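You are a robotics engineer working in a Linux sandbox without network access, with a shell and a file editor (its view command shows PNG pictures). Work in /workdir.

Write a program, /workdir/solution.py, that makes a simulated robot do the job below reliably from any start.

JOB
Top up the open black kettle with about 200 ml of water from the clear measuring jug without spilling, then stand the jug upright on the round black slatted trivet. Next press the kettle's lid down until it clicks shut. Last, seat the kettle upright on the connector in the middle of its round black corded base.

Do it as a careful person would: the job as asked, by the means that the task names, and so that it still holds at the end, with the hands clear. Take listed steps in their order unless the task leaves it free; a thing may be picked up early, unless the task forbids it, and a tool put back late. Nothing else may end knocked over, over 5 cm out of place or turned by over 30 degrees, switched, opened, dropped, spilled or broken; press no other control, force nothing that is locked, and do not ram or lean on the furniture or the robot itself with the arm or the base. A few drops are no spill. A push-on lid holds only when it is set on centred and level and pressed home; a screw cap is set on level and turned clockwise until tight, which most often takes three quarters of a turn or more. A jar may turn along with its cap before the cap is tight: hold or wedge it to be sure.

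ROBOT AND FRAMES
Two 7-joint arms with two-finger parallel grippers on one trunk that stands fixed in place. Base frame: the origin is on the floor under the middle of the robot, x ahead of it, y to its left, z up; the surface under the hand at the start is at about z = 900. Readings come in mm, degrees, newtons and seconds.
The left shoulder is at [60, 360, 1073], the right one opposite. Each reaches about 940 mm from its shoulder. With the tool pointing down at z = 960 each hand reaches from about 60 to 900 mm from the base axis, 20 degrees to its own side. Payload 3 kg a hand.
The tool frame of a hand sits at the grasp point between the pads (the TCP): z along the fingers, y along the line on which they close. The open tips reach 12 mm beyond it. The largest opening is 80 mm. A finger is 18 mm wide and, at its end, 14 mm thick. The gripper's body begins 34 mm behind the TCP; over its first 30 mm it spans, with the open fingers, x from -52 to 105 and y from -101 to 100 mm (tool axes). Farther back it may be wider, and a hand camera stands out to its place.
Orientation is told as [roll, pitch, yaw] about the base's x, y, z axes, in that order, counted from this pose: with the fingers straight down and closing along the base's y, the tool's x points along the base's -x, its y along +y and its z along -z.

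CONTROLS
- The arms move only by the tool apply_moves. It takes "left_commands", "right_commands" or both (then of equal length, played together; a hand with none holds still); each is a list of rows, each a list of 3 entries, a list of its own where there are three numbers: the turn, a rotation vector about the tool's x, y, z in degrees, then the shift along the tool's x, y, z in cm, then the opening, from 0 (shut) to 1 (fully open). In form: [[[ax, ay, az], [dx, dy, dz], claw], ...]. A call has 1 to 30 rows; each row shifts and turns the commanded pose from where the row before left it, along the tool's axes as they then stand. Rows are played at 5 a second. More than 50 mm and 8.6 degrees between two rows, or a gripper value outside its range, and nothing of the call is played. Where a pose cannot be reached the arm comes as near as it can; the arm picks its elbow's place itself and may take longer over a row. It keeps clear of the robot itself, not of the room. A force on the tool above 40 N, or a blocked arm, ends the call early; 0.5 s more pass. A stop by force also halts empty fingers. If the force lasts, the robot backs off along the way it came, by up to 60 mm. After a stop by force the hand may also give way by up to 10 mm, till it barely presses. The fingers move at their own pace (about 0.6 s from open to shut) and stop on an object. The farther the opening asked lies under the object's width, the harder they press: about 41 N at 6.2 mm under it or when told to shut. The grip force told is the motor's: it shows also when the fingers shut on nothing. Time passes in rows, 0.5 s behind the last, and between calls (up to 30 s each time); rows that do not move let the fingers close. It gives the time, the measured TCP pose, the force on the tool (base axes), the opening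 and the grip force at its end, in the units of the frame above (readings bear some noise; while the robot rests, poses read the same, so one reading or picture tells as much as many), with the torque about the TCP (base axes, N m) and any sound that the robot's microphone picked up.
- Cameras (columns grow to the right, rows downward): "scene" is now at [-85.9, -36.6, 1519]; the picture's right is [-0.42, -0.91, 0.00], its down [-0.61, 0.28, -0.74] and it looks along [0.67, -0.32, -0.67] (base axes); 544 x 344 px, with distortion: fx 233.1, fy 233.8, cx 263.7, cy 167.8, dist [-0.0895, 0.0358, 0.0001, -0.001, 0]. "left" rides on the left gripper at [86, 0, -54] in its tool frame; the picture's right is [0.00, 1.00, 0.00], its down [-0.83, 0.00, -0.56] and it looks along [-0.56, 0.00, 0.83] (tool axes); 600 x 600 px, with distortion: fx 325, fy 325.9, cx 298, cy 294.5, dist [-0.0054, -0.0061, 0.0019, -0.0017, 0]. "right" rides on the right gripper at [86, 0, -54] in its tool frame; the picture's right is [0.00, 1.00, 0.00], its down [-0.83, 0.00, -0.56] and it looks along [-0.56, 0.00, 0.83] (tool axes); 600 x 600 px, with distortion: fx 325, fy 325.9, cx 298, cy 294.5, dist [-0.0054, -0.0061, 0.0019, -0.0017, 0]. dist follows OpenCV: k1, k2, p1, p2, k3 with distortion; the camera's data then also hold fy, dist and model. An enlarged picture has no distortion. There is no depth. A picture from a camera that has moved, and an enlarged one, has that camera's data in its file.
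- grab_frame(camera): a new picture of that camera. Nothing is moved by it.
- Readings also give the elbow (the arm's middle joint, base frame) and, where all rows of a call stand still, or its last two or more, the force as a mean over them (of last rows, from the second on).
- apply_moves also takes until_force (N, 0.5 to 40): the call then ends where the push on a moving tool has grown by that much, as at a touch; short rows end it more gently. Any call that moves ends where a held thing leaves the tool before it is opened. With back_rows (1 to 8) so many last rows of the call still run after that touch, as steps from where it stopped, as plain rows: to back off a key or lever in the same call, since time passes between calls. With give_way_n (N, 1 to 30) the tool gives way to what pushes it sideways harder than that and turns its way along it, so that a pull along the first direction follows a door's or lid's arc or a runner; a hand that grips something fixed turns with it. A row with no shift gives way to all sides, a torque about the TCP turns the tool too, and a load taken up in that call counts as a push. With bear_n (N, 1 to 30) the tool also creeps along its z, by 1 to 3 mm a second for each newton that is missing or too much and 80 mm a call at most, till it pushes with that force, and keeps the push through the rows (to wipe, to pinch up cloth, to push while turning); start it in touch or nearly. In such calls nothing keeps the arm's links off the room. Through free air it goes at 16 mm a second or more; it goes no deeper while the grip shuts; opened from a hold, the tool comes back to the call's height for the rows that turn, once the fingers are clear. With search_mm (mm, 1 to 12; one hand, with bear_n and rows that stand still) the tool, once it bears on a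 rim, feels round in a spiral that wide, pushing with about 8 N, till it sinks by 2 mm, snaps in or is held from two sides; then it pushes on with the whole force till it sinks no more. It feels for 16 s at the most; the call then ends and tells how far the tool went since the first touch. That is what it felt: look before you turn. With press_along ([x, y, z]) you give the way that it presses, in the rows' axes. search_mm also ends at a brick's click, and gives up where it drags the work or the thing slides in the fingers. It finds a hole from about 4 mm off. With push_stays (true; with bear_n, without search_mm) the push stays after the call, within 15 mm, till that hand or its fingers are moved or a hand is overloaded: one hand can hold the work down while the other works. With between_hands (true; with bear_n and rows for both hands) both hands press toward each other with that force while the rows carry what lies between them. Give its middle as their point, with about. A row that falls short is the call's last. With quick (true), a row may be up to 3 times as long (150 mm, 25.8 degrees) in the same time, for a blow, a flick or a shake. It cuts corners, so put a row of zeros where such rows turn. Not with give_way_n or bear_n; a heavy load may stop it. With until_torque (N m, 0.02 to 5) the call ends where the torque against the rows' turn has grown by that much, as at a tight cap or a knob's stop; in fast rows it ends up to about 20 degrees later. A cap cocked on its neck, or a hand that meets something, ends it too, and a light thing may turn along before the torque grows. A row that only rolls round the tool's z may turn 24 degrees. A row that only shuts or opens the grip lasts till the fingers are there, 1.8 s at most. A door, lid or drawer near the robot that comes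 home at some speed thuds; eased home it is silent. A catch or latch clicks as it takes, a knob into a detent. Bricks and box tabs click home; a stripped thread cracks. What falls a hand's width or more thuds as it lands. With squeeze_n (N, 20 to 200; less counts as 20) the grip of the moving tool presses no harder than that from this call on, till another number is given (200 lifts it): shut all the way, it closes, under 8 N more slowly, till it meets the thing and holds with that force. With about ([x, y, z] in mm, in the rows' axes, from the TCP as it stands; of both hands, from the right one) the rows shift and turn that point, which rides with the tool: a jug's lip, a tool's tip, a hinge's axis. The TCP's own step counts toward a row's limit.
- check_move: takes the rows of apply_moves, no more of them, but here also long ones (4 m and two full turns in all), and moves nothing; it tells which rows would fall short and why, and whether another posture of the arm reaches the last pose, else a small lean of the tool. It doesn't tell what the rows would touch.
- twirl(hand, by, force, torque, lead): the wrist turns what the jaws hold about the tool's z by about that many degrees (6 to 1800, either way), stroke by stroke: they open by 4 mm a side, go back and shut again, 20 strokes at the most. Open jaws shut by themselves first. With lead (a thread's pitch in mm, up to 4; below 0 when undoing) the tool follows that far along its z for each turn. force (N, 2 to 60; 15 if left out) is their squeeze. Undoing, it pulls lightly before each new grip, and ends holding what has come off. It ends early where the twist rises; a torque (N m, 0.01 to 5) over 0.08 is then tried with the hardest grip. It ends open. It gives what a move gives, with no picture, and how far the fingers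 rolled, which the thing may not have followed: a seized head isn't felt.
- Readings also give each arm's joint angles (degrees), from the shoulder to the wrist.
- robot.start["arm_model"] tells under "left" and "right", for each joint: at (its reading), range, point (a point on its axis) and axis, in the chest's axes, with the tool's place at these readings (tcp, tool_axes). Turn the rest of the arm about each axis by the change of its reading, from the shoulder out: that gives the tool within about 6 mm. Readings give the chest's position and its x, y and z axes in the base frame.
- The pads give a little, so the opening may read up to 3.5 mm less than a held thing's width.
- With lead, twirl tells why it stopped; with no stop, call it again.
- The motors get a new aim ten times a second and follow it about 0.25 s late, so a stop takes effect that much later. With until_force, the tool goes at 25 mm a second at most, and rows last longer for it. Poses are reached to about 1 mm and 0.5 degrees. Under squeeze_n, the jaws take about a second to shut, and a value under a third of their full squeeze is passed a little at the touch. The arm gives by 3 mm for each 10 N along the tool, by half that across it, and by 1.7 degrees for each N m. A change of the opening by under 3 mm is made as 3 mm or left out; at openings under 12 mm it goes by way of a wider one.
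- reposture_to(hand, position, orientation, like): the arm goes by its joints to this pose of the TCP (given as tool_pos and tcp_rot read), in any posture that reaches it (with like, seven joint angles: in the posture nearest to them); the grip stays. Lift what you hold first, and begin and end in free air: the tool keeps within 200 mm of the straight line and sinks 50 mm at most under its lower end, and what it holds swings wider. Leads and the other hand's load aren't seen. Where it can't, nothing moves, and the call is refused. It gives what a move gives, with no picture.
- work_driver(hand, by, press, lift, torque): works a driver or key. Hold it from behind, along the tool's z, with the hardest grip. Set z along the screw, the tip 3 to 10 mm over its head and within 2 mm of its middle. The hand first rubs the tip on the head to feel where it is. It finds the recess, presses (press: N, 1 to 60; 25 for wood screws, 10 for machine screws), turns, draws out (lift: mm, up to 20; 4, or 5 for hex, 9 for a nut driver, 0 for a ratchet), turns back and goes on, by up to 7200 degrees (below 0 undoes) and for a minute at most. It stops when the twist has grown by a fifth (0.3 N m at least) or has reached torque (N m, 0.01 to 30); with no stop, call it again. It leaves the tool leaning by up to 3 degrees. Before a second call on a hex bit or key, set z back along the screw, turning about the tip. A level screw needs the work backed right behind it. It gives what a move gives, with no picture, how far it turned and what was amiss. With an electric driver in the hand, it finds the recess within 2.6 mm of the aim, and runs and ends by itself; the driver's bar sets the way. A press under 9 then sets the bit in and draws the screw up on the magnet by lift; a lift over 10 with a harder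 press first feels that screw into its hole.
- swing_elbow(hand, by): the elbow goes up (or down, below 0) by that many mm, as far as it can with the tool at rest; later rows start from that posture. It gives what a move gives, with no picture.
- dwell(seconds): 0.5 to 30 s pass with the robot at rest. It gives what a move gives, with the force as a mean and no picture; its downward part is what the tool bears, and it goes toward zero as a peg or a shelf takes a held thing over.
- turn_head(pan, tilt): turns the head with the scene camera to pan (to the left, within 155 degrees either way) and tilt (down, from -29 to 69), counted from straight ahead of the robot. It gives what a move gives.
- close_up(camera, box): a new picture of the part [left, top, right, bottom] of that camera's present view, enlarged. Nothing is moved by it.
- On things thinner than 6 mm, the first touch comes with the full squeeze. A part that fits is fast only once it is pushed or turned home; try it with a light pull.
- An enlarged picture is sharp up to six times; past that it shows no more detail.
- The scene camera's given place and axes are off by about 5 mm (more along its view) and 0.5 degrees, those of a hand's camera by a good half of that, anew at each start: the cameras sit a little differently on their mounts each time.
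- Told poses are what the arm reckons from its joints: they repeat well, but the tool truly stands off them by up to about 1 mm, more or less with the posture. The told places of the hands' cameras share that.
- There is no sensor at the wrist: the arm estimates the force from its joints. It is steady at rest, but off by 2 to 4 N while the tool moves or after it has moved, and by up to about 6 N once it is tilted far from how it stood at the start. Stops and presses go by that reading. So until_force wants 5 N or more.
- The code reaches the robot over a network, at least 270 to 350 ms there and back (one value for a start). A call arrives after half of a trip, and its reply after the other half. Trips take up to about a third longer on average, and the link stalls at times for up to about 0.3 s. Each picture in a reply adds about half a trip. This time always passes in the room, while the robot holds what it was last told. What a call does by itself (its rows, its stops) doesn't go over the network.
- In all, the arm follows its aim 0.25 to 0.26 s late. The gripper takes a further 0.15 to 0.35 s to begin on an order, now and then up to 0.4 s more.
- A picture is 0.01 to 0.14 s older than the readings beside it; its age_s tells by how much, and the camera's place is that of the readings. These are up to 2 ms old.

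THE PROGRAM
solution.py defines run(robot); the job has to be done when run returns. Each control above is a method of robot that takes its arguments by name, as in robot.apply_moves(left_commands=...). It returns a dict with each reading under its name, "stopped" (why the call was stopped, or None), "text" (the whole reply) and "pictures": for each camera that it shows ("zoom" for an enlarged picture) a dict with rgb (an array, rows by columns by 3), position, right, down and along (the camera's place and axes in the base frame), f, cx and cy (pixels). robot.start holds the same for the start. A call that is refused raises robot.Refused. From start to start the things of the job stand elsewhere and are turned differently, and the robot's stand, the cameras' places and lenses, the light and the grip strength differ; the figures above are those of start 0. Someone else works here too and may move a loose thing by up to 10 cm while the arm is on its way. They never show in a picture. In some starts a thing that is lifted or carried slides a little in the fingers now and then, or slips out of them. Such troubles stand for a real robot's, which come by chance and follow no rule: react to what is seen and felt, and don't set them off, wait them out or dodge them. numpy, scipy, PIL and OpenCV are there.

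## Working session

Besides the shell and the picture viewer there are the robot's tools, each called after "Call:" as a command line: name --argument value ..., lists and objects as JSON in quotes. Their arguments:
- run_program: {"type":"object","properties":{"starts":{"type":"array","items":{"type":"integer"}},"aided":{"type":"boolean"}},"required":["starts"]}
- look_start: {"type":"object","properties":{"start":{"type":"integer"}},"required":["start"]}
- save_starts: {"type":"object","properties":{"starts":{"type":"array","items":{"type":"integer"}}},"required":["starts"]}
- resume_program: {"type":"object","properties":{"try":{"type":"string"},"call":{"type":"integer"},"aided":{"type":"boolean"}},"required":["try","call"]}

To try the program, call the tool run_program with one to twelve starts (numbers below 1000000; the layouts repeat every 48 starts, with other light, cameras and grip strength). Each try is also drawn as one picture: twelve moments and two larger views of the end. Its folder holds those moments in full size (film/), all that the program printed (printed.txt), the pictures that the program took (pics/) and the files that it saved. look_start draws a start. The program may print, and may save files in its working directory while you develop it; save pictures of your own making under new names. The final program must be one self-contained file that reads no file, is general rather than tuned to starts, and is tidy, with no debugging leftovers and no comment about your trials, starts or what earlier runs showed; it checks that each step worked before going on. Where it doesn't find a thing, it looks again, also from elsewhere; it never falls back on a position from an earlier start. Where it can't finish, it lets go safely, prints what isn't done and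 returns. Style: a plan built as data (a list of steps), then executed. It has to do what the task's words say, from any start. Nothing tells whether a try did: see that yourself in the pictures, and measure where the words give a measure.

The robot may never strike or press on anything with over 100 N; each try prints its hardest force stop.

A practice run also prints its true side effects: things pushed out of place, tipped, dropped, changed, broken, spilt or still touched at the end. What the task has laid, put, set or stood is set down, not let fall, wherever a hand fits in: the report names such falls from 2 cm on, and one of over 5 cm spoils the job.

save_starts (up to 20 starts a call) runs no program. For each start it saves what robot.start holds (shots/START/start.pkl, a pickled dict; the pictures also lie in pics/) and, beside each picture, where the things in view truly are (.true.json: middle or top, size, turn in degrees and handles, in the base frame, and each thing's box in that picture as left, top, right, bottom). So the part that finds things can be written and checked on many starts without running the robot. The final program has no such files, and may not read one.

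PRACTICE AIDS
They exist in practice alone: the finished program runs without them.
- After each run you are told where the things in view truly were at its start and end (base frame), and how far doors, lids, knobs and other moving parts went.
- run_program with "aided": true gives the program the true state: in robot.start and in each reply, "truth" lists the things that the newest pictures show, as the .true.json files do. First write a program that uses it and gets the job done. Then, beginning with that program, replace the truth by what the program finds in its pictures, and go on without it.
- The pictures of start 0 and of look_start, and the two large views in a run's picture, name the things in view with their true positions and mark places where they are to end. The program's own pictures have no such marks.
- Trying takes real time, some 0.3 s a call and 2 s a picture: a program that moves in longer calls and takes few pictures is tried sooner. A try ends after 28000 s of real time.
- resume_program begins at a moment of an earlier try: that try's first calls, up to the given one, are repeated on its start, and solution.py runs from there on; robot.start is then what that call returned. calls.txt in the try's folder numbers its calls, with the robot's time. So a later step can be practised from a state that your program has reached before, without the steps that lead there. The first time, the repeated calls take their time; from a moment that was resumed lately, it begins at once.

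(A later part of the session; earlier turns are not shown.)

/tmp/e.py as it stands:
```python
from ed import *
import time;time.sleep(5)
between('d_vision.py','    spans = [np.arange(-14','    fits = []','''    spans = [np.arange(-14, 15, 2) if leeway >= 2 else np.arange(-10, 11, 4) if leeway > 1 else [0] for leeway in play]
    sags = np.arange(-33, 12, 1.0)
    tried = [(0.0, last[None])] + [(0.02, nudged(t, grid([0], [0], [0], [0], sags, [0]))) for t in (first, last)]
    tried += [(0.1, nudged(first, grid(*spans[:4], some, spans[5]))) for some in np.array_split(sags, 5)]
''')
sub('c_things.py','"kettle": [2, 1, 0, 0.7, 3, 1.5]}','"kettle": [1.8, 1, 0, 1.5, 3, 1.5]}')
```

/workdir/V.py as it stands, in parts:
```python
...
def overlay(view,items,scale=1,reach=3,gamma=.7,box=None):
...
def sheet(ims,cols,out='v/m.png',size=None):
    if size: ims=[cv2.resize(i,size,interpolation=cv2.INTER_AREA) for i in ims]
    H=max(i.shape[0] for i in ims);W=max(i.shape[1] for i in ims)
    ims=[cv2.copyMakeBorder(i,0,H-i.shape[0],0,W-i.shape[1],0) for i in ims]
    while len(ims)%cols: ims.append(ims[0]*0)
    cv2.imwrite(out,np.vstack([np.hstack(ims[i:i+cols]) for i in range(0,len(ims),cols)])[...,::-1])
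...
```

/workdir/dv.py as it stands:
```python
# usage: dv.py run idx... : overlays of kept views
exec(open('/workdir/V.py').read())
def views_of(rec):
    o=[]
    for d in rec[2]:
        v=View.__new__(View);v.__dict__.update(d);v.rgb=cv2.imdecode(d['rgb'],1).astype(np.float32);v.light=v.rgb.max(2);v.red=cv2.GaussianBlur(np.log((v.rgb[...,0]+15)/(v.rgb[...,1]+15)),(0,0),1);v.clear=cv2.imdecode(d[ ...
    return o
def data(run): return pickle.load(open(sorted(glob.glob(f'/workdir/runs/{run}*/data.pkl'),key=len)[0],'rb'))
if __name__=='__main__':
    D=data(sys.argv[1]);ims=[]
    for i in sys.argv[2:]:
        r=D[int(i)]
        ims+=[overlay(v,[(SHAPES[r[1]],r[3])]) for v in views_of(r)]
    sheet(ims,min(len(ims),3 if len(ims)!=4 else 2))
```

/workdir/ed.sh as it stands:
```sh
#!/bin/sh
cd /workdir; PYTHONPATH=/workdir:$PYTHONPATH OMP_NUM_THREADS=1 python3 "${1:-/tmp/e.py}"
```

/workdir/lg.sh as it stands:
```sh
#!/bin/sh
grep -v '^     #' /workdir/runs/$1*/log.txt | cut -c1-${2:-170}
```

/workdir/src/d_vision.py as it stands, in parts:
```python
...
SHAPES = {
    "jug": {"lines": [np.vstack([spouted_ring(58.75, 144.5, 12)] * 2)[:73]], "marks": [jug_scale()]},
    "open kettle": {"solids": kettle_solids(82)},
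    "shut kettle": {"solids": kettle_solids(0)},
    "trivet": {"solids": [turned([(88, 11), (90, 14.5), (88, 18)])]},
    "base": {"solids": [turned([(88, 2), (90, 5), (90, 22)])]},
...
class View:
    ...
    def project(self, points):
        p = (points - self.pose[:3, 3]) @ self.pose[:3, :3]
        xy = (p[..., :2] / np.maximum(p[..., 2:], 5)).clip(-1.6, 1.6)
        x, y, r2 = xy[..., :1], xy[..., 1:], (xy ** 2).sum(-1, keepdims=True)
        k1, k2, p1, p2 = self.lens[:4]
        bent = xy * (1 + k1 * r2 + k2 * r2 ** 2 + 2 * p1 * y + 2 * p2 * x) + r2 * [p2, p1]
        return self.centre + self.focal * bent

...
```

Call:
run_program --starts '[110,111,112,114,117,118,119,121,123,124,126,127]'

```text
start 110: the program ran to its end; ended at 336 s after 118 calls; force stops 0; side effects: none; picture: runs/030_start110/film.png
truly, at the start (base frame, mm): measuring jug middle [398.0, -424.0, 972.0], turned -142.0 degrees; kettle middle [408.0, -64.0, 998.0], turned 81.0 degrees; trivet top [732.0, -296.0, 918.0], turned -179.0 degrees; kettle lid middle [411.0, -42.0, 1156.0], turned to 81.8 degrees (shut 0.0, open 82.0); kettle base top [793.0, 154.0, 917.0], turned -60.0 degrees
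truly, at the end (base frame, mm): measuring jug middle [731.0, -285.0, 990.0], turned 91.0 degrees; kettle middle [765.0, 143.0, 1014.0], turned -156.0 degrees; kettle lid middle [791.0, 154.0, 1115.0], turned to -0.0 degrees (shut 0.0, open 82.0); slotted turner middle [433.0, -670.0, 916.0], turned 0.0 degrees; whisk middle [390.0, -750.0, 926.0], turned 0.0 degrees; left zone key middle [574.0, -640.0, 905.0], slid to -0.0 (shut 0.0, open 2.0); plus key middle [574.0, -575.0, 905.0], slid to -0.0 (shut 0.0, open 2.0)
truly, parts that move: kettle lid turns from 0 (shut) to 82 (open) degrees: 81.8 at the start, -0 to 81.8 on the way, -0 at the end; hob power key slides from 0 (shut) to 2 (open) mm: -0 at the start, -0 to -0 on the way, -0 at the end; minus key slides from 0 (shut) to 2 (open) mm: -0 at the start, -0 to -0 on the way, -0 at the end; plus key slides from 0 (shut) to 2 (open) mm: -0 at the start, -0 to -0 on the way, -0 at the end; left zone key slides from 0 (shut) to 2 (open) mm: -0 at the start, -0 to -0 on the way, -0 at the end; right zone key slides from 0 (shut) to 2 (open) mm: -0 at the start, -0 to -0 on the way, -0 at the end; kettle switch turns from 0 (shut) to 14 (open) degrees: 0 at the start, 0 to 0 on the way, 0 at the end; top drawer unit drawer slides from 0 (shut) to 635 (open) mm: 0 at the start, 0 to 0 on the way, 0 at the end
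Poured about 200 ml.
Done.

start 111: the program ran to its end; ended at 297 s after 121 calls; force stops 0; side effects: none; picture: runs/030_start111/film.png
truly, at the start (base frame, mm): measuring jug middle [410.0, -412.0, 972.0], turned -60.0 degrees; kettle middle [462.0, 195.0, 998.0], turned 122.0 degrees; trivet top [607.0, -146.0, 918.0], turned 69.0 degrees; kettle lid middle [450.0, 213.0, 1156.0], turned to 81.8 degrees (shut 0.0, open 82.0); kettle base top [945.0, 327.0, 917.0], turned -58.0 degrees; tap spout middle [712.0, 640.0, 1172.0], turned to 0.0 degrees (shut 0.0, open 60.0); kettle switch middle [531.0, 266.0, 922.0], turned to 0.0 degrees (shut 0.0, open 14.0)
truly, at the end (base frame, mm): measuring jug middle [612.0, -162.0, 990.0], turned -74.0 degrees; kettle middle [915.0, 311.0, 1014.0], turned -151.0 degrees; kettle lid middle [940.0, 324.0, 1115.0], turned to -0.0 degrees (shut 0.0, open 82.0); tap spout middle [712.0, 640.0, 1172.0], turned to 0.0 degrees (shut 0.0, open 60.0); whisk middle [390.0, -650.0, 926.0], turned 0.0 degrees; slotted turner middle [433.0, -570.0, 916.0], turned 0.0 degrees; right zone key middle [574.0, -650.0, 905.0], slid to -0.0 (shut 0.0, open 2.0)
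truly, parts that move: kettle lid turns from 0 (shut) to 82 (open) degrees: 81.8 at the start, -0 to 82 on the way, -0 at the end; tap spout turns from 0 (shut) to 60 (open) degrees: 0 at the start, 0 to 0 on the way, 0 at the end; kettle switch turns from 0 (shut) to 14 (open) degrees: 0 at the start, 0 to 0 on the way, 0 at the end; top drawer unit drawer slides from 0 (shut) to 635 (open) mm: 0 at the start, 0 to 0 on the way, 0 at the end; plus key slides from 0 (shut) to 2 (open) mm: -0 at the start, -0 to -0 on the way, -0 at the end; left zone key slides from 0 (shut) to 2 (open) mm: -0 at the start, -0 to -0 on the way, -0 at the end; minus key slides from 0 (shut) to 2 (open) mm: -0 at the start, -0 to -0 on the way, -0 at the end; hob power key slides from 0 (shut) to 2 (open) mm: -0 at the start, -0 to -0 on the way, -0 at the end
Poured about 198 ml.
Done.

start 112: the program ran to its end; ended at 238 s after 98 calls; force stops 0; side effects: none; picture: runs/030_start112/film.png
truly, at the start (base frame, mm): measuring jug middle [392.0, -387.0, 972.0], turned -68.0 degrees; kettle middle [376.0, -44.0, 998.0], turned 76.0 degrees; trivet top [602.0, -235.0, 918.0], turned -174.0 degrees; kettle lid middle [381.0, -22.0, 1156.0], turned to 81.8 degrees (shut 0.0, open 82.0); kettle base top [959.0, 292.0, 917.0], turned -121.0 degrees; hob power key middle [574.0, -440.0, 905.0], slid to -0.0 (shut 0.0, open 2.0); minus key middle [574.0, -485.0, 905.0], slid to -0.0 (shut 0.0, open 2.0)
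truly, at the end (base frame, mm): measuring jug middle [595.0, -252.0, 990.0], turned -120.0 degrees; kettle middle [930.0, 273.0, 1014.0], turned -148.0 degrees; kettle lid middle [954.0, 287.0, 1115.0], turned to -0.0 degrees (shut 0.0, open 82.0); slotted turner middle [433.0, -620.0, 916.0], turned 0.0 degrees; whisk middle [390.0, -700.0, 926.0], turned 0.0 degrees; left zone key middle [574.0, -590.0, 905.0], slid to -0.0 (shut 0.0, open 2.0)
truly, parts that move: kettle lid turns from 0 (shut) to 82 (open) degrees: 81.8 at the start, -0 to 81.8 on the way, -0 at the end; hob power key slides from 0 (shut) to 2 (open) mm: -0 at the start, -0 to -0 on the way, -0 at the end; minus key slides from 0 (shut) to 2 (open) mm: -0 at the start, -0 to -0 on the way, -0 at the end; plus key slides from 0 (shut) to 2 (open) mm: -0 at the start, -0 to -0 on the way, -0 at the end; left zone key slides from 0 (shut) to 2 (open) mm: -0 at the start, -0 to -0 on the way, -0 at the end; right zone key slides from 0 (shut) to 2 (open) mm: -0 at the start, -0 to -0 on the way, -0 at the end; kettle switch turns from 0 (shut) to 14 (open) degrees: 0 at the start, 0 to 0 on the way, 0 at the end; top drawer unit drawer slides from 0 (shut) to 635 (open) mm: 0 at the start, 0 to 0 on the way, 0 at the end
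Poured about 203 ml.
Done.

start 114: the program ran to its end; ended at 336 s after 127 calls; force stops 0; side effects: none; picture: runs/030_start114/film.png
truly, at the start (base frame, mm): measuring jug middle [280.0, -281.0, 972.0], turned -47.0 degrees; kettle middle [423.0, -9.0, 998.0], turned 14.0 degrees; trivet top [563.0, -227.0, 918.0], turned -87.0 degrees; kettle lid middle [444.0, -3.0, 1156.0], turned to 81.8 degrees (shut 0.0, open 82.0); kettle base top [859.0, 316.0, 917.0], turned -13.0 degrees; trivet middle [563.0, -227.0, 909.0], turned -87.0 degrees; kettle switch middle [471.0, -97.0, 922.0], turned to 0.0 degrees (shut 0.0, open 14.0)
truly, at the end (base frame, mm): measuring jug middle [572.0, -239.0, 990.0], turned -61.0 degrees; kettle middle [834.0, 298.0, 1014.0], turned -150.0 degrees; kettle lid middle [858.0, 312.0, 1115.0], turned to -0.0 degrees (shut 0.0, open 82.0); tap spout middle [612.0, 590.0, 1172.0], turned to 0.0 degrees (shut 0.0, open 60.0); slotted turner middle [333.0, -620.0, 916.0], turned 0.0 degrees; whisk middle [290.0, -700.0, 926.0], turned 0.0 degrees; left zone key middle [474.0, -590.0, 905.0], slid to -0.0 (shut 0.0, open 2.0); right zone key middle [474.0, -700.0, 905.0], slid to -0.0 (shut 0.0, open 2.0); plus key middle [474.0, -525.0, 905.0], slid to -0.0 (shut 0.0, open 2.0); minus key middle [474.0, -485.0, 905.0], slid to -0.0 (shut 0.0, open 2.0); hob power key middle [474.0, -440.0, 905.0], slid to -0.0 (shut 0.0, open 2.0)
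truly, parts that move: kettle lid turns from 0 (shut) to 82 (open) degrees: 81.8 at the start, -0 to 81.8 on the way, -0 at the end; kettle switch turns from 0 (shut) to 14 (open) degrees: 0 at the start, 0 to 0 on the way, 0 at the end; hob power key slides from 0 (shut) to 2 (open) mm: -0 at the start, -0 to -0 on the way, -0 at the end; minus key slides from 0 (shut) to 2 (open) mm: -0 at the start, -0 to -0 on the way, -0 at the end; plus key slides from 0 (shut) to 2 (open) mm: -0 at the start, -0 to -0 on the way, -0 at the end; left zone key slides from 0 (shut) to 2 (open) mm: -0 at the start, -0 to -0 on the way, -0 at the end; top drawer unit drawer slides from 0 (shut) to 635 (open) mm: 0 at the start, 0 to 0 on the way, 0 at the end; tap spout turns from 0 (shut) to 60 (open) degrees: 0 at the start, 0 to 0 on the way, 0 at the end
Poured about 189 ml.
Done.

start 117: the program ran to its end; ended at 524 s after 160 calls; force stops 0; side effects: kettle tipped; spilled 282 ml or g; something was spilt; picture: runs/030_start117/film.png
truly, at the start (base frame, mm): measuring jug middle [271.0, -292.0, 972.0], turned 63.0 degrees; kettle middle [431.0, 106.0, 998.0], turned -20.0 degrees; trivet top [541.0, -161.0, 918.0], turned 80.0 degrees; kettle lid middle [452.0, 99.0, 1156.0], turned to 81.8 degrees (shut 0.0, open 82.0); kettle base top [845.0, 356.0, 920.0], turned -78.0 degrees
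truly, at the end (base frame, mm): measuring jug middle [553.0, -169.0, 990.0], turned -35.0 degrees; kettle middle [574.0, 313.0, 984.0], turned 90.0 degrees; kettle lid middle [674.0, 295.0, 961.0], turned to -0.0 degrees (shut 0.0, open 82.0); kettle base top [845.0, 356.0, 920.0], turned -78.0 degrees; tap spout middle [612.0, 640.0, 1172.0], turned to 0.0 degrees (shut 0.0, open 60.0); slotted turner middle [333.0, -570.0, 916.0], turned 0.0 degrees; whisk middle [290.0, -650.0, 926.0], turned 0.0 degrees; right zone key middle [474.0, -650.0, 905.0], slid to -0.0 (shut 0.0, open 2.0); left zone key middle [474.0, -540.0, 905.0], slid to -0.0 (shut 0.0, open 2.0); plus key middle [474.0, -475.0, 905.0], slid to -0.0 (shut 0.0, open 2.0)
truly, parts that move: kettle lid turns from 0 (shut) to 82 (open) degrees: 81.8 at the start, -0 to 81.8 on the way, -0 at the end; hob power key slides from 0 (shut) to 2 (open) mm: -0 at the start, -0 to -0 on the way, -0 at the end; minus key slides from 0 (shut) to 2 (open) mm: -0 at the start, -0 to -0 on the way, -0 at the end; plus key slides from 0 (shut) to 2 (open) mm: -0 at the start, -0 to -0 on the way, -0 at the end; left zone key slides from 0 (shut) to 2 (open) mm: -0 at the start, -0 to -0 on the way, -0 at the end; kettle switch turns from 0 (shut) to 14 (open) degrees: 0 at the start, 0 to 0 on the way, -0 at the end; top drawer unit drawer slides from 0 (shut) to 635 (open) mm: 0 at the start, 0 to 0 on the way, 0 at the end; tap spout turns from 0 (shut) to 60 (open) degrees: 0 at the start, 0 to 0 on the way, 0 at the end
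Trouble while trying to pour 200 ml from the jug into the kettle: the right hand was stopped: stopped in row 9 (right hand): the held thing left the tool; the commanded pose is now the measured one.
Poured about 202 ml.
Trouble while trying to seat the kettle on its base: the kettle is not in the hand.
Trouble while trying to seat the kettle on its base: not found: kettle.
Trouble while trying to seat the kettle on its base: not found: kettle.
Trouble while trying to seat the kettle on its base: not found: kettle.
Not done: seat the kettle on its base.

start 118: the program ran to its end; ended at 313 s after 120 calls; force stops 0; side effects: none; picture: runs/030_start118/film.png
truly, at the start (base frame, mm): measuring jug middle [306.0, -474.0, 972.0], turned -20.0 degrees; kettle middle [500.0, 57.0, 998.0], turned 28.0 degrees; trivet top [613.0, -221.0, 918.0], turned -166.0 degrees; kettle lid middle [519.0, 67.0, 1156.0], turned to 81.8 degrees (shut 0.0, open 82.0); kettle base top [765.0, 128.0, 917.0], turned -112.0 degrees
truly, at the end (base frame, mm): measuring jug middle [621.0, -234.0, 990.0], turned -53.0 degrees; kettle middle [732.0, 118.0, 1014.0], turned -157.0 degrees; kettle lid middle [758.0, 128.0, 1115.0], turned to -0.0 degrees (shut 0.0, open 82.0); tap spout middle [662.0, 540.0, 1172.0], turned to 0.0 degrees (shut 0.0, open 60.0); slotted turner middle [383.0, -670.0, 916.0], turned 0.0 degrees; whisk middle [340.0, -750.0, 926.0], turned 0.0 degrees; left zone key middle [524.0, -640.0, 905.0], slid to -0.0 (shut 0.0, open 2.0); plus key middle [524.0, -575.0, 905.0], slid to -0.0 (shut 0.0, open 2.0); minus key middle [524.0, -535.0, 905.0], slid to -0.0 (shut 0.0, open 2.0); hob power key middle [524.0, -490.0, 905.0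], slid to -0.0 (shut 0.0, open 2.0); right zone key middle [524.0, -750.0, 905.0], slid to -0.0 (shut 0.0, open 2.0)
truly, parts that move: kettle lid turns from 0 (shut) to 82 (open) degrees: 81.8 at the start, -0 to 81.8 on the way, -0 at the end; hob power key slides from 0 (shut) to 2 (open) mm: -0 at the start, -0 to -0 on the way, -0 at the end; minus key slides from 0 (shut) to 2 (open) mm: -0 at the start, -0 to -0 on the way, -0 at the end; plus key slides from 0 (shut) to 2 (open) mm: -0 at the start, -0 to -0 on the way, -0 at the end; left zone key slides from 0 (shut) to 2 (open) mm: -0 at the start, -0 to -0 on the way, -0 at the end; right zone key slides from 0 (shut) to 2 (open) mm: -0 at the start, -0 to -0 on the way, -0 at the end; tap spout turns from 0 (shut) to 60 (open) degrees: 0 at the start, 0 to 0 on the way, 0 at the end; tap lever turns from 0 (shut) to 40 (open) degrees: 0 at the start, 0 to 0 on the way, 0 at the end
Poured about 201 ml.
Done.

start 119: the program ran to its end; ended at 283 s after 109 calls; force stops 0; side effects: none; picture: runs/030_start119/film.png
truly, at the start (base frame, mm): measuring jug middle [422.0, -478.0, 972.0], turned -164.0 degrees; kettle middle [447.0, 31.0, 998.0], turned -61.0 degrees; trivet top [535.0, -261.0, 918.0], turned -92.0 degrees; kettle lid middle [458.0, 13.0, 1156.0], turned to 81.8 degrees (shut 0.0, open 82.0); kettle base top [906.0, 220.0, 917.0], turned -113.0 degrees
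truly, at the end (base frame, mm): measuring jug middle [542.0, -253.0, 990.0], turned 54.0 degrees; kettle middle [891.0, 192.0, 1014.0], turned -108.0 degrees; kettle lid middle [901.0, 219.0, 1115.0], turned to -0.0 degrees (shut 0.0, open 82.0); tap spout middle [662.0, 540.0, 1172.0], turned to 0.0 degrees (shut 0.0, open 60.0); slotted turner middle [383.0, -670.0, 916.0], turned 0.0 degrees; whisk middle [340.0, -750.0, 926.0], turned 0.0 degrees; left zone key middle [524.0, -640.0, 905.0], slid to -0.0 (shut 0.0, open 2.0); plus key middle [524.0, -575.0, 905.0], slid to -0.0 (shut 0.0, open 2.0); minus key middle [524.0, -535.0, 905.0], slid to -0.0 (shut 0.0, open 2.0); hob power key middle [524.0, -490.0, 905.0], slid to -0.0 (shut 0.0, open 2.0); right zone key middle [524.0, -750.0, 905.0], slid to -0.0 (shut 0.0, open 2.0)
truly, parts that move: kettle lid turns from 0 (shut) to 82 (open) degrees: 81.8 at the start, -0 to 81.8 on the way, -0 at the end; left zone key slides from 0 (shut) to 2 (open) mm: -0 at the start, -0 to -0 on the way, -0 at the end; right zone key slides from 0 (shut) to 2 (open) mm: -0 at the start, -0 to -0 on the way, -0 at the end; plus key slides from 0 (shut) to 2 (open) mm: -0 at the start, -0 to -0 on the way, -0 at the end; kettle switch turns from 0 (shut) to 14 (open) degrees: 0 at the start, 0 to 0 on the way, 0 at the end; tap spout turns from 0 (shut) to 60 (open) degrees: 0 at the start, 0 to 0 on the way, 0 at the end; tap lever turns from 0 (shut) to 40 (open) degrees: 0 at the start, 0 to 0 on the way, 0 at the end; top drawer unit drawer slides from 0 (shut) to 635 (open) mm: 0 at the start, 0 to 0 on the way, 0 at the end
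Poured about 200 ml.
Done.

start 121: the program ran to its end; ended at 396 s after 130 calls; force stops 0; side effects: kettle tipped; spilled 283 ml or g; something was spilt; picture: runs/030_start121/film.png
truly, at the start (base frame, mm): measuring jug middle [353.0, -352.0, 972.0], turned -26.0 degrees; kettle middle [398.0, 36.0, 998.0], turned 152.0 degrees; trivet top [600.0, -190.0, 918.0], turned -90.0 degrees; kettle lid middle [379.0, 46.0, 1156.0], turned to 81.8 degrees (shut 0.0, open 82.0); kettle base top [891.0, 323.0, 917.0], turned 159.0 degrees
truly, at the end (base frame, mm): measuring jug middle [586.0, -201.0, 990.0], turned -139.0 degrees; kettle middle [313.0, 261.0, 984.0], turned 176.0 degrees; kettle lid middle [339.0, 375.0, 961.0], turned to 15.3 degrees (shut 0.0, open 82.0); kettle base top [898.0, 329.0, 917.0], turned 167.0 degrees; tap spout middle [662.0, 640.0, 1172.0], turned to 0.0 degrees (shut 0.0, open 60.0); whisk middle [340.0, -650.0, 926.0], turned 0.0 degrees; slotted turner middle [383.0, -570.0, 916.0], turned 0.0 degrees; right zone key middle [524.0, -650.0, 905.0], slid to -0.0 (shut 0.0, open 2.0); left zone key middle [524.0, -540.0, 905.0], slid to -0.0 (shut 0.0, open 2.0); plus key middle [524.0, -475.0, 905.0], slid to -0.0 (shut 0.0, open 2.0)
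truly, parts that move: kettle lid turns from 0 (shut) to 82 (open) degrees: 81.8 at the start, -0 to 81.8 on the way, 15.3 at the end; hob power key slides from 0 (shut) to 2 (open) mm: -0 at the start, -0 to -0 on the way, -0 at the end; minus key slides from 0 (shut) to 2 (open) mm: -0 at the start, -0 to -0 on the way, -0 at the end; plus key slides from 0 (shut) to 2 (open) mm: -0 at the start, -0 to -0 on the way, -0 at the end; left zone key slides from 0 (shut) to 2 (open) mm: -0 at the start, -0 to -0 on the way, -0 at the end; right zone key slides from 0 (shut) to 2 (open) mm: -0 at the start, -0 to -0 on the way, -0 at the end; kettle switch turns from 0 (shut) to 14 (open) degrees: 0 at the start, 0 to 0 on the way, -0 at the end; top drawer unit drawer slides from 0 (shut) to 635 (open) mm: 0 at the start, 0 to 0 on the way, 0 at the end
Poured about 201 ml.
Trouble while trying to seat the kettle on its base: something is in the way under the kettle.
Trouble while trying to seat the kettle on its base: the kettle is not in the hand.
Trouble while trying to seat the kettle on its base: not found: kettle.
Trouble while trying to seat the kettle on its base: not found: kettle.
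Not done: seat the kettle on its base.

start 123: the program ran to its end; ended at 287 s after 116 calls; force stops 0; side effects: none; picture: runs/030_start123/film.png
truly, at the start (base frame, mm): measuring jug middle [522.0, -216.0, 972.0], turned 178.0 degrees; kettle middle [392.0, 129.0, 998.0], turned 180.0 degrees; trivet top [672.0, -46.0, 918.0], turned -3.0 degrees; kettle lid middle [370.0, 129.0, 1156.0], turned to 81.8 degrees (shut 0.0, open 82.0); kettle base top [930.0, 391.0, 924.0], turned 113.0 degrees
truly, at the end (base frame, mm): measuring jug middle [678.0, -61.0, 990.0], turned -81.0 degrees; kettle middle [902.0, 396.0, 1020.0], turned 168.0 degrees; kettle lid middle [930.0, 387.0, 1121.0], turned to -0.0 degrees (shut 0.0, open 82.0); tap spout middle [712.0, 640.0, 1172.0], turned to 0.0 degrees (shut 0.0, open 60.0); whisk middle [390.0, -650.0, 926.0], turned 0.0 degrees; slotted turner middle [433.0, -570.0, 916.0], turned 0.0 degrees; right zone key middle [574.0, -650.0, 905.0], slid to -0.0 (shut 0.0, open 2.0)
truly, parts that move: kettle lid turns from 0 (shut) to 82 (open) degrees: 81.8 at the start, -0 to 81.8 on the way, -0 at the end; hob power key slides from 0 (shut) to 2 (open) mm: -0 at the start, -0 to -0 on the way, -0 at the end; minus key slides from 0 (shut) to 2 (open) mm: -0 at the start, -0 to -0 on the way, -0 at the end; plus key slides from 0 (shut) to 2 (open) mm: -0 at the start, -0 to -0 on the way, -0 at the end; left zone key slides from 0 (shut) to 2 (open) mm: -0 at the start, -0 to -0 on the way, -0 at the end; top drawer unit drawer slides from 0 (shut) to 635 (open) mm: 0 at the start, 0 to 0 on the way, 0 at the end; kettle switch turns from 0 (shut) to 14 (open) degrees: 0 at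 the start, 0 to 0 on the way, 0 at the end; tap spout turns from 0 (shut) to 60 (open) degrees: 0 at the start, 0 to 0 on the way, 0 at the end
Poured about 199 ml.
Done.

start 124: the program ran to its end; ended at 294 s after 119 calls; force stops 0; side effects: none; picture: runs/030_start124/film.png
truly, at the start (base frame, mm): measuring jug middle [253.0, -223.0, 972.0], turned 69.0 degrees; kettle middle [400.0, 146.0, 998.0], turned -154.0 degrees; trivet top [561.0, -165.0, 918.0], turned -81.0 degrees; kettle lid middle [380.0, 136.0, 1156.0], turned to 81.8 degrees (shut 0.0, open 82.0); kettle base top [828.0, 349.0, 920.0], turned 117.0 degrees; duck piece middle [664.0, -405.0, 924.0], turned -90.0 degrees; duck piece middle [634.0, -443.0, 924.0], turned -90.0 degrees; duck piece middle [695.0, -395.0, 925.0], turned -90.0 degrees; duck piece middle [656.0, -441.0, 920.0], turned -90.0 degrees; duck piece middle [671.0, -432.0, 920.0], turned -90.0 degrees; hob power key middle [474.0, -390.0, 905.0], slid to -0.0 (shut 0.0, open 2.0); duck piece middle [651.0, -504.0, 919.0], turned -90.0 degrees; minus key middle [474.0, -435.0, 905.0], slid to -0.0 (shut 0.0, open 2.0); duck piece middle [689.0, -475.0, 919.0], turned -90.0 degrees; duck piece middle [630.0, -533.0, 921.0], turned -90.0 degrees; plus key middle [474.0, -475.0, 905.0], slid to -0.0 (shut 0.0, open 2.0)
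truly, at the end (base frame, mm): measuring jug middle [565.0, -179.0, 990.0], turned -63.0 degrees; kettle middle [802.0, 339.0, 1019.0], turned -171.0 degrees; kettle lid middle [833.0, 337.0, 1119.0], turned to -0.0 degrees (shut 0.0, open 82.0); tap spout middle [612.0, 640.0, 1172.0], turned to 0.0 degrees (shut 0.0, open 60.0); slotted turner middle [333.0, -570.0, 916.0], turned 0.0 degrees; whisk middle [290.0, -650.0, 926.0], turned 0.0 degrees; right zone key middle [474.0, -650.0, 905.0], slid to -0.0 (shut 0.0, open 2.0); left zone key middle [474.0, -540.0, 905.0], slid to -0.0 (shut 0.0, open 2.0); plus key middle [474.0, -475.0, 905.0], slid to -0.0 (shut 0.0, open 2.0)
truly, parts that move: kettle lid turns from 0 (shut) to 82 (open) degrees: 81.8 at the start, -0 to 82 on the way, -0 at the end; hob power key slides from 0 (shut) to 2 (open) mm: -0 at the start, -0 to -0 on the way, -0 at the end; minus key slides from 0 (shut) to 2 (open) mm: -0 at the start, -0 to -0 on the way, -0 at the end; plus key slides from 0 (shut) to 2 (open) mm: -0 at the start, -0 to -0 on the way, -0 at the end; top drawer unit drawer slides from 0 (shut) to 635 (open) mm: 0 at the start, 0 to 0 on the way, 0 at the end; kettle switch turns from 0 (shut) to 14 (open) degrees: 0 at the start, 0 to 0 on the way, 0 at the end; tap spout turns from 0 (shut) to 60 (open) degrees: 0 at the start, 0 to 0 on the way, 0 at the end; tap lever turns from 0 (shut) to 40 (open) degrees: 0 at the start, 0 to 0 on the way, 0 at the end
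Poured about 200 ml.
Done.

start 126: the program ran to its end; ended at 369 s after 136 calls; force stops 0; side effects: none; picture: runs/030_start126/film.png
truly, at the start (base frame, mm): measuring jug middle [382.0, -248.0, 972.0], turned 14.0 degrees; kettle middle [417.0, 40.0, 998.0], turned -1.0 degrees; trivet top [638.0, -193.0, 918.0], turned 169.0 degrees; kettle lid middle [439.0, 40.0, 1156.0], turned to 81.8 degrees (shut 0.0, open 82.0); kettle base top [749.0, 286.0, 917.0], turned -127.0 degrees
truly, at the end (base frame, mm): measuring jug middle [622.0, -193.0, 990.0], turned 179.0 degrees; kettle middle [720.0, 270.0, 1014.0], turned -158.0 degrees; kettle lid middle [746.0, 280.0, 1115.0], turned to -0.0 degrees (shut 0.0, open 82.0); tap spout middle [662.0, 640.0, 1172.0], turned to 0.0 degrees (shut 0.0, open 60.0); whisk middle [340.0, -650.0, 926.0], turned 0.0 degrees; slotted turner middle [383.0, -570.0, 916.0], turned 0.0 degrees; right zone key middle [524.0, -650.0, 905.0], slid to -0.0 (shut 0.0, open 2.0); left zone key middle [524.0, -540.0, 905.0], slid to -0.0 (shut 0.0, open 2.0)
truly, parts that move: kettle lid turns from 0 (shut) to 82 (open) degrees: 81.8 at the start, -0 to 81.8 on the way, -0 at the end; kettle switch turns from 0 (shut) to 14 (open) degrees: 0 at the start, 0 to 0 on the way, 0 at the end; hob power key slides from 0 (shut) to 2 (open) mm: -0 at the start, -0 to -0 on the way, -0 at the end; minus key slides from 0 (shut) to 2 (open) mm: -0 at the start, -0 to -0 on the way, -0 at the end; plus key slides from 0 (shut) to 2 (open) mm: -0 at the start, -0 to -0 on the way, -0 at the end; top drawer unit drawer slides from 0 (shut) to 635 (open) mm: 0 at the start, 0 to 0 on the way, 0 at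 the end; left zone key slides from 0 (shut) to 2 (open) mm: -0 at the start, -0 to -0 on the way, -0 at the end; tap spout turns from 0 (shut) to 60 (open) degrees: 0 at the start, 0 to 0 on the way, 0 at the end
Poured about 198 ml.
Done.

start 127: the program ran to its end; ended at 267 s after 106 calls; force stops 0; side effects: none; picture: runs/030_start127/film.png
truly, at the start (base frame, mm): measuring jug middle [312.0, -449.0, 972.0], turned -10.0 degrees; kettle middle [307.0, 58.0, 998.0], turned 99.0 degrees; trivet top [559.0, -261.0, 918.0], turned -124.0 degrees; kettle lid middle [303.0, 79.0, 1156.0], turned to 81.8 degrees (shut 0.0, open 82.0); kettle base top [909.0, 242.0, 917.0], turned 41.0 degrees; tap spout middle [662.0, 540.0, 1172.0], turned to 0.0 degrees (shut 0.0, open 60.0)
truly, at the end (base frame, mm): measuring jug middle [565.0, -275.0, 990.0], turned -61.0 degrees; kettle middle [876.0, 229.0, 1014.0], turned -153.0 degrees; kettle lid middle [901.0, 241.0, 1115.0], turned to -0.0 degrees (shut 0.0, open 82.0); tap spout middle [662.0, 540.0, 1172.0], turned to 0.0 degrees (shut 0.0, open 60.0); slotted turner middle [383.0, -670.0, 916.0], turned 0.0 degrees; whisk middle [340.0, -750.0, 926.0], turned 0.0 degrees; left zone key middle [524.0, -640.0, 905.0], slid to -0.0 (shut 0.0, open 2.0); plus key middle [524.0, -575.0, 905.0], slid to -0.0 (shut 0.0, open 2.0); minus key middle [524.0, -535.0, 905.0], slid to -0.0 (shut 0.0, open 2.0); hob power key middle [524.0, -490.0, 905.0], slid to -0.0 (shut 0.0, open 2.0); right zone key middle [524.0, -750.0, 905.0], slid to -0.0 (shut 0.0, open 2.0)
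truly, parts that move: kettle lid turns from 0 (shut) to 82 (open) degrees: 81.8 at the start, -0 to 81.8 on the way, -0 at the end; tap spout turns from 0 (shut) to 60 (open) degrees: 0 at the start, 0 to 0 on the way, 0 at the end; hob power key slides from 0 (shut) to 2 (open) mm: -0 at the start, -0 to -0 on the way, -0 at the end; minus key slides from 0 (shut) to 2 (open) mm: -0 at the start, -0 to -0 on the way, -0 at the end; plus key slides from 0 (shut) to 2 (open) mm: -0 at the start, -0 to -0 on the way, -0 at the end; left zone key slides from 0 (shut) to 2 (open) mm: -0 at the start, -0 to -0 on the way, -0 at the end; right zone key slides from 0 (shut) to 2 (open) mm: -0 at the start, -0 to -0 on the way, -0 at the end; middle zone key slides from 0 (shut) to 2 (open) mm: -0 at the start, -0 to -0 on the way, -0 at the end
Poured about 198 ml.
Done.
```

```bash
cd /workdir; ./lg.sh 030_start117 210 | sed -n '/== pour/,/== stand/p' | head -14; ./lg.sh 030_start117 210 | sed -n '/== seat/,$p' | head -30
```

```text
== pour 200 ml from the jug into the kettle t 3.0 call 4
  arranged ['jug', 'kettle'] 5.0s ('jug', 'right', [77.0, 0.0, 129.0], [-0.6, 0.0, -0.8], 'ease 6.8 cost 2.5', [494.0, -139.0, 950.0, 155.0, 0.0])
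  search jug [ 263.8 -304.9   62.6] 0.88 185 | [ 298.4 -418.3 -103.5] 0.34 65 err 
  confirmed jug [ 263.8 -304.9  900.    62.9   -0. ] true None
  water 281 0.37 in 170..600
   ! apply_moves stopped in row 9 (right hand): the held thing left the tool; the commanded pose is now the measured one []
TROUBLE the right hand was stopped: stopped in row 9 (right hand): the held thing left the tool; the commanded pose is now the measured one call 14
  let go [ 263.5 -304.4  939.5   62.8    0.1] F [1.5, -1.0, 0.6] call 14
  search open kettle [401.1 117.7 -20.1] 0.88 303 | [398.8 104.9 -12.2] 0.53 309 err 
  search jug [ 275.2 -282.5   62.1] 1.00 96 | [ 369.5 -214.6    1.1] 0.21 128 err 
  search trivet [ 539.9 -160.1    0. ] 0.99 140 | [ 583.8 -158.2   -0. ] 0.31 135 err 
  search base [836.7 355.7 901.    3.1] 0.86 77 | [835.6 357.4 900.9   3.7] 0.86 76 err 
== pour 200 ml from the jug into the kettle t 53.5 call 20
  arranged ['jug', 'kettle'] 2.5s ('jug', 'right', [77.0, 0.0, 129.0], [-0.6, 0.0, -0.8], 'ease 10.9 cost 3.1', [544.0, -211.0, 950.0, -85.0, 0.0])
== seat the kettle on its base t 232.1 call 82
  watch left base [ 733.  395. 1144.] 5.6s
  search base [843.8 356.9 903.9   4.2] 0.81 134 | [857.8 385.3 899.8   1.6] 0.48 124 err 
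  watch right kettle [ 397. -131. 1304.] 3.8s
  search shut kettle [401.3 117.5 -20.3] 0.84 443 | [401.8 117.3 115.9] 0.71 305 err 
  confirmed kettle [401.3 117.5 900.  -20.3   0. ] true None
  took kettle 23.8 37.9 F [-1.5, 0.2, -7.3]
  advanced [401.1  82.8 901.3  99.8   0.2] [-11. -40.  36. 147.  23.  68. -71.] w 23.8
  let go [401.2  82.5 901.   99.7  -0.1] F [-2.3, 0.5, -3.1] call 102
  watch left kettle [ 385.  176. 1264.] 3.3s
  search shut kettle [398.1  84.5  99.3] 0.83 263 | [397.9  85.8 -69.8] 0.71 191 err 
  slid ('kettle', 'left', [95.0, 0.0, 179.0], [0.0, 0.0, -1.0], 'ease 20.0 cost 0.8', [400.0, 83.0, 960.0, 100.0, 0.0]) to [400.2  83.  900.  100.    0. ] is [398.1  84.5 900.   99.3   0. ]
  arranged ['kettle'] 111.3s ('kettle', 'left', [81.0, 0.0, 179.0], [-0.4, 0.9, 0.0], 'ease 11.6 cost 0.8', [792.0, 384.0, 920.0, 219.0, 0.0])
  watch right kettle [ 410.  -76. 1224.] 4.6s
  search shut kettle [399.4  84.1  99.8] 0.78 337 | [397.8 106.8  90.8] 0.57 320 err 
  confirmed kettle [399.3  84.  900.   97.3   0. ] true None
  took kettle 32.0 33.8 F [1.1, 3.2, -4.2]
  in_hand kettle [392.9  91.6 936.9 105.1   1.5] roll 5.7 0.80 moved [ 4.7 -0.3  0.   5.7 -0.8  7.9] true None
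TROUBLE the kettle is not in the hand call 118
  let go [400.2  85.6 937.6  97.2   0.3] F [1.1, 3.2, -4.2] call 118
   ! posture off [  0.5   2.6  11.7  91.3  29.5 130.6 -12.7] [ 8.6 -0.4 -9.1  0.9  0.7 -0.3 -0.8]
  search shut kettle [396.5 114.8 157.9] 0.25 289 | [468.1 -25.8 -98. ] 0.21 374 err 
  search shut kettle [ 692.9 -414.    39.5] 0.49 263 | [ 785.9 -452.   128. ] 0.44 165 err 
  search base [868.3 376.3 902.5   1.9] 0.69 49 | [838.9 353.3 902.4   2.1] 0.65 57 err 
  search shut kettle [506.8  -8.  -77.4] 0.19 320 | [ 508.   -17.  -114.6] 0.19 296 err 
  search shut kettle [ 968.5 -165.6  162.8] 0.43 191 | [830.4 352.6  22.5] 0.38 206 err 
  search shut kettle [510.8   3.7 -98.4] 0.23 258 | [506.3  -5.7  73.5] 0.20 244 err 
  search shut kettle [ 578.5  310.  -139.7] 0.52 192 | [ 966.3 -162.5  162.8] 0.58 101 err 
  search shut kettle [469.7 -27.  -98.9] 0.20 370 | [ 500.7  -31.2 -114.9] 0.20 372 err 
  search shut kettle [ 838.7  346.1 -152.1] 0.60 89 | [629.3 303.6 139.5] 0.52 160 err 
```

```bash
cd /workdir; ./lg.sh 030_start121 210 | sed -n '/== seat/,$p' | head -36; grep -h -E 'took kettle|in_hand kettle' runs/030*/log.txt | sed 's/true None//' | cut -c1-130
```

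```text
== seat the kettle on its base t 168.6 call 62
  watch left base [ 789.  318. 1157.] 3.9s
  search base [891.5 322.6 902.6   6. ] 0.82 131 | [912.3 242.1 902.9   2.3] 0.33 126 err 
  arranged ['kettle'] 2.9s ('kettle', 'left', [81.0, 0.0, 179.0], [-0.4, -0.9, -0.0], 'ease 13.9 cost 0.5', [860.0, 269.0, 916.0, 176.0, 0.0])
  watch right kettle [ 394. -161. 1202.] 0.5s
  search shut kettle [424.6  21.  151.3] 0.66 448 | [423.9  21.2  28. ] 0.43 443 err 
  confirmed kettle [424.6  21.  900.  151.3   0. ] true None
  took kettle 26.7 23.0 F [3.6, -0.9, -11.7]
  in_hand kettle [414.9  28.5 933.6 150.4   4.3] roll -0.9 0.86 moved [-1.7  0.6  0.  -0.8 -4.6 -0.7] true None
  watch right base [ 764. -155. 1136.] 10.5s
   still base 0.79 62 by 2.2
  stays base True [888.5 322.   -0. ] true None
  advanced [887.3 324.2 957.1 174.4  -0.2] [ 21.  31.  -6.  90. -95.  78.  36.] w 28.7
   still base 0.71 41 by 3.8
  stays base True [888.5 322.   -0. ] true None
  in_hand kettle [880.5 328.2 955.3 177.6   1.1] roll 0.5 0.57 moved [ 1.5 -0.9  0.2 -0.1 -5.8  2.6] true None
  in_hand kettle [888.1 324.5 941.2 178.3  -1.9] roll -0.7 0.58 moved [ 2.3 -0.9  0.3 -0.  -5.5  2.6] true None
   ! apply_moves stopped in row 8 (left hand): the force on the tool changed by as much as was asked; the commanded pose now lies on the row's line, as far along as the tool got []
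TROUBLE something is in the way under the kettle call 91
  advanced [425.8  20.3 939.1 166.   -0.5] [ 56.   7.  21. 126. -67. 119.  55.] w 31.6
  in_hand kettle [390.2  21.9 926.9 164.3  10.3] roll 1.7 0.78 moved [  2.4  -0.8   0.3   2.  -16.3   1.1] true None
  in_hand kettle [420.6  20.9 921.9 164.5   1.3] roll 0.3 0.78 moved [  2.5  -0.3   0.3   2.  -17.9   1.4] true None
  let go [425.6  19.9 924.1 164.2  -0.3] F [4.1, -0.4, -9.5] call 98
  search shut kettle [ 367.7   57.9 -139.3] 0.23 360 | [ 321.9   53.6 -120.3] 0.22 342 err 
  search shut kettle [ 747.8 -431.4   52.2] 0.41 273 | [ 731.5 -416.6   40.4] 0.37 270 err 
  search base [899.7 326.1 900.2   0.5] 0.48 77 | [898.1 325.5 900.9   0.4] 0.46 76 err 
  search base [ 600.4 -191.4  897.8    4.7] 0.57 136 | [ 864.6 -406.6  899.9    1.3] 0.47 116 err 
   ! reposture_to None ['heard: thud, click']
  search shut kettle [333.5 139.  160.7] 0.23 386 | [336.9 120.5 122. ] 0.21 364 err 
  search shut kettle [1017.1 -169.7  165.7] 0.45 148 | [334.2 288.9 -58.3] 0.29 289 err 
  search base [895.6 327.  900.5   0.8] 0.89 104 | [896.8 327.3 900.1   0.7] 0.88 104 err 
  search shut kettle [545.4 -25.  -87.9] 0.19 265 | [518.5 -63.8 -18.2] 0.17 334 err 
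  search shut kettle [1022.1 -138.3 -178.7] 0.57 74 | [ 982.7 -148.   161.4] 0.54 76 err 
  search shut kettle [501.5 -87.8 -19.4] 0.22 291 | [ 566.4  -61.6 -121.6] 0.22 313 err 
  search shut kettle [ 893.1  315.1 -169.1] 0.51 110 | [336.4 233.2 125.6] 0.44 204 err 
  search base [895.7 325.5 901.4   1.5] 0.86 71 | [898.5 318.7 904.8   2.2] 0.75 75 err 
  took kettle 24.6 38.0 F [2.2, 1.6, -14.3]
  in_hand kettle [402.4 -99.1 942.7  80.4  -2.4] roll -0.3 0.85 moved [ 2.1  0.4 -0.  -0.3  1.6 -1.2] 
  in_hand kettle [ 803.2  159.5  960.8 -157.2   -1.7] roll 1.0 0.74 moved [-2.3 -0.3  0.1  0.4  3.1  0.7] 
  in_hand kettle [ 794.1  155.4  941.5 -157.4    0.6] roll 0.1 0.73 moved [-3.7 -0.4  0.2  0.9  2.7  0.9] 
  took kettle 24.9 28.5 F [-2.7, 3.0, -11.1]
  took kettle 24.9 29.3 F [-2.0, 3.8, -11.1]
  in_hand kettle [402.4  41.9 942.1 101.   -1.6] roll 0.1 0.83 moved [ 1.9  0.8  0.   0.   1.4 -0.5] 
  in_hand kettle [ 938.8  328.   955.7 -149.7    0.7] roll 0.3 0.80 moved [ 2.1  0.6 -0.  -0.2  1.1  0.5] 
  in_hand kettle [ 941.5  327.4  941.7 -149.5   -1. ] roll 0.4 0.79 moved [ 2.4  0.5 -0.   0.2  0.8  0.8] 
  took kettle 27.3 20.1 F [-1.5, -0.6, -14.5]
  in_hand kettle [368.4 -61.4 936.1  79.3   4.1] roll 2.6 0.83 moved [ 0.4 -0.3 -0.   2.6 -4.5  3.4] 
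  in_hand kettle [ 945.9  279.1  951.8 -146.1    5. ] roll 1.3 0.59 moved [ 2.6  1.1  0.4  4.1 -9.3  5.9] 
  in_hand kettle [ 957.3  292.4  942.  -145.3   -2.2] roll 0.3 0.67 moved [ 2.3  1.2  0.4  3.3 -9.8  6.8] 
  took kettle 23.9 28.8 F [-1.5, -2.2, -8.1]
  took kettle 29.4 29.5 F [1.6, -1.0, -9.2]
  in_hand kettle [386.5  79.8 930.2  96.9   8.7] roll 4.5 0.88 moved [-0.6 -1.3 -0.1  5.1 -9.3  4. ] 
  in_hand kettle [ 862.   323.   961.1 -151.9   -1.5] roll 0.3 0.76 moved [-0.5 -1.5 -0.1  4.7 -7.7  7.1] 
  in_hand kettle [ 859.4  317.4  944.6 -151.7   -1.7] roll -0.1 0.75 moved [-0.2 -1.2 -0.1  5.2 -7.7  7.3] 
  took kettle 23.8 37.9 F [-1.5, 0.2, -7.3]
  took kettle 32.0 33.8 F [1.1, 3.2, -4.2]
  in_hand kettle [392.9  91.6 936.9 105.1   1.5] roll 5.7 0.80 moved [ 4.7 -0.3  0.   5.7 -0.8  7.9] 
  took kettle 23.8 42.1 F [-0.5, -2.3, -9.2]
  took kettle 24.4 42.1 F [0.9, -0.5, -14.0]
  in_hand kettle [397.7  47.3 941.8 106.7  -0.9] roll 0.5 0.92 moved [-1.1  0.6  0.   0.4  0.2 -0.5] 
  in_hand kettle [ 770.6  132.1  961.4 -156.5   -2.6] roll 0.2 0.78 moved [-0.3  0.3 -0.   0.6  2.4  0.1] 
  in_hand kettle [ 764.3  129.7  942.9 -155.1   -1.2] roll 1.2 0.74 moved [ 0.5  1.7 -0.1  1.   2.6  1.5] 
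  took kettle 24.8 34.1 F [-0.7, -0.8, -15.2]
  in_hand kettle [432.6  63.6 943.3 -61.2  -1.9] roll 0.2 0.88 moved [ 0.6  0.9  0.   0.2  1.1 -0.5] 
  in_hand kettle [ 906.8  217.6  960.3 -109.6   -0.6] roll -1.4 0.50 moved [ 4.7  3.3 -0.1 -1.   1.5 -0.7] 
  in_hand kettle [ 907.   218.3  943.  -109.8   -0.1] roll 1.4 0.46 moved [ 5.6  3.7 -0.1 -1.8  1.6 -0.9] 
  took kettle 26.7 23.0 F [3.6, -0.9, -11.7]
  in_hand kettle [414.9  28.5 933.6 150.4   4.3] roll -0.9 0.86 moved [-1.7  0.6  0.  -0.8 -4.6 -0.7] 
  in_hand kettle [880.5 328.2 955.3 177.6   1.1] roll 0.5 0.57 moved [ 1.5 -0.9  0.2 -0.1 -5.8  2.6] 
  in_hand kettle [888.1 324.5 941.2 178.3  -1.9] roll -0.7 0.58 moved [ 2.3 -0.9  0.3 -0.  -5.5  2.6] 
  in_hand kettle [390.2  21.9 926.9 164.3  10.3] roll 1.7 0.78 moved [  2.4  -0.8   0.3   2.  -16.3   1.1] 
  in_hand kettle [420.6  20.9 921.9 164.5   1.3] roll 0.3 0.78 moved [  2.5  -0.3   0.3   2.  -17.9   1.4] 
  took kettle 24.6 41.1 F [2.4, -0.3, -9.8]
  in_hand kettle [427.2 128.9 941.4 179.   -1.4] roll 0.3 0.89 moved [ 0.2 -0.7  0.   0.3  1.  -0.4] 
  in_hand kettle [932.  393.6 965.6 167.2  -0.3] roll -0.1 0.82 moved [ 0.8 -0.7 -0.   0.3  1.4 -0.3] 
  in_hand kettle [930.7 391.3 949.4 167.1   2.6] roll -4.7 0.77 moved [ 1.9 -0.1 -0.   0.2  1.4 -0.5] 
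  took kettle 24.7 43.3 F [-4.5, -5.6, -12.0]
  in_hand kettle [ 429.5  158.9  940.5 -154.    -0.6] roll 1.0 0.79 moved [-0.9 -0.6 -0.   0.8 -0.1  0.3] 
  in_hand kettle [ 830.6  341.2  964.6 -166.1   -1.3] roll -0.2 0.83 moved [-1.9 -1.2 -0.   0.5  1.1  0.6] 
  in_hand kettle [ 827.5  340.5  943.9 -166.1    0.2] roll -0.9 0.80 moved [-2.5 -1.4 -0.   0.5  1.   0.5] 
  took kettle 24.0 34.4 F [-2.2, 0.0, -7.3]
  took kettle 24.7 33.3 F [0.4, -0.9, -12.6]
  in_hand kettle [384.9  36.8 943.   96.9  -1.4] roll -0.2 0.89 moved [ 0.4  0.1 -0.  -0.3  0.9 -1.2] 
  in_hand kettle [ 750.2  293.6  959.9 -155.9   -2.7] roll -2.7 0.71 moved [ 3.   0.5 -0.2 -3.2  3.7 -1.9] 
  in_hand kettle [ 747.8  287.7  940.4 -155.9   -1.7] roll -0.6 0.66 moved [ 3.7  0.6 -0.2 -3.3  4.2 -2. ] 
  took kettle 25.0 29.6 F [2.5, -4.0, -12.7]
  in_hand kettle [310.8  22.4 944.6  98.3  -1.8] roll -0.1 0.83 moved [ 0.6  1.1  0.  -0.   1.1 -0.5] 
  in_hand kettle [ 912.5  239.5  963.3 -154.3   -2.6] roll 0.3 0.70 moved [ 3.4  0.5 -0.2 -0.1  3.4 -1.1] 
  in_hand kettle [ 904.7  236.8  939.7 -153.5   -1.6] roll 0.7 0.69 moved [ 3.4  1.  -0.2  0.8  1.9 -0.3] 
```

```bash
cd /workdir; sed -n '/== seat/,$p' runs/030_start121/log.txt | grep -B1 '^     #' | grep -v '^--' | paste - - | cut -c1-40,100-200 | head -8; python3 dv.py 030_start121 18 24 25 2>&1 | tail -1
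```

```text
  search base [891.5 322.6 902.6   6. ]  call 64
  search shut kettle [424.6  21.  151.3] 72
  in_hand kettle [414.9  28.5 933.6 150.7] true None	     #23 call 77
   still base 0.79 62 by 2.2	     #24 ca
   still base 0.71 41 by 3.8	     #25 ca
  in_hand kettle [880.5 328.2 955.3 177.] true None	     #26 call 85
  in_hand kettle [888.1 324.5 941.2 178.6] true None	     #27 call 88
  in_hand kettle [390.2  21.9 926.9 164.   1.1] true None	     #28 call 95
```

```bash
cd /workdir; cat > /tmp/t4.py <<'EOF'
import sys;sys.argv=['x']
exec(open('/workdir/dv.py').read().split("if __name__")[0])
D=data('030_start121');ims=[]
def crop(v,sh,t,c,r):
    im=overlay(v,[(sh,t)],2);u=(v.project(c)*2).astype(int);im=cv2.copyMakeBorder(im,r,r,r,r,0);return cv2.resize(im[u[1]:u[1]+2*r,u[0]:u[0]+2*r],(560,560),interpolation=cv2.INTER_AREA)
r=D[21];v=views_of(r)[0];ims.append(crop(v,SHAPES['base'],r[3],r[3][:3,3],280))
r=D[27];v=views_of(r)[1];ims.append(crop(v,SHAPES[r[1]],r[3],r[3][:3,3]+[0,0,90],280))
sheet(ims,2)
EOF
./ed.sh /tmp/t4.py
```

```text
(no output)
```

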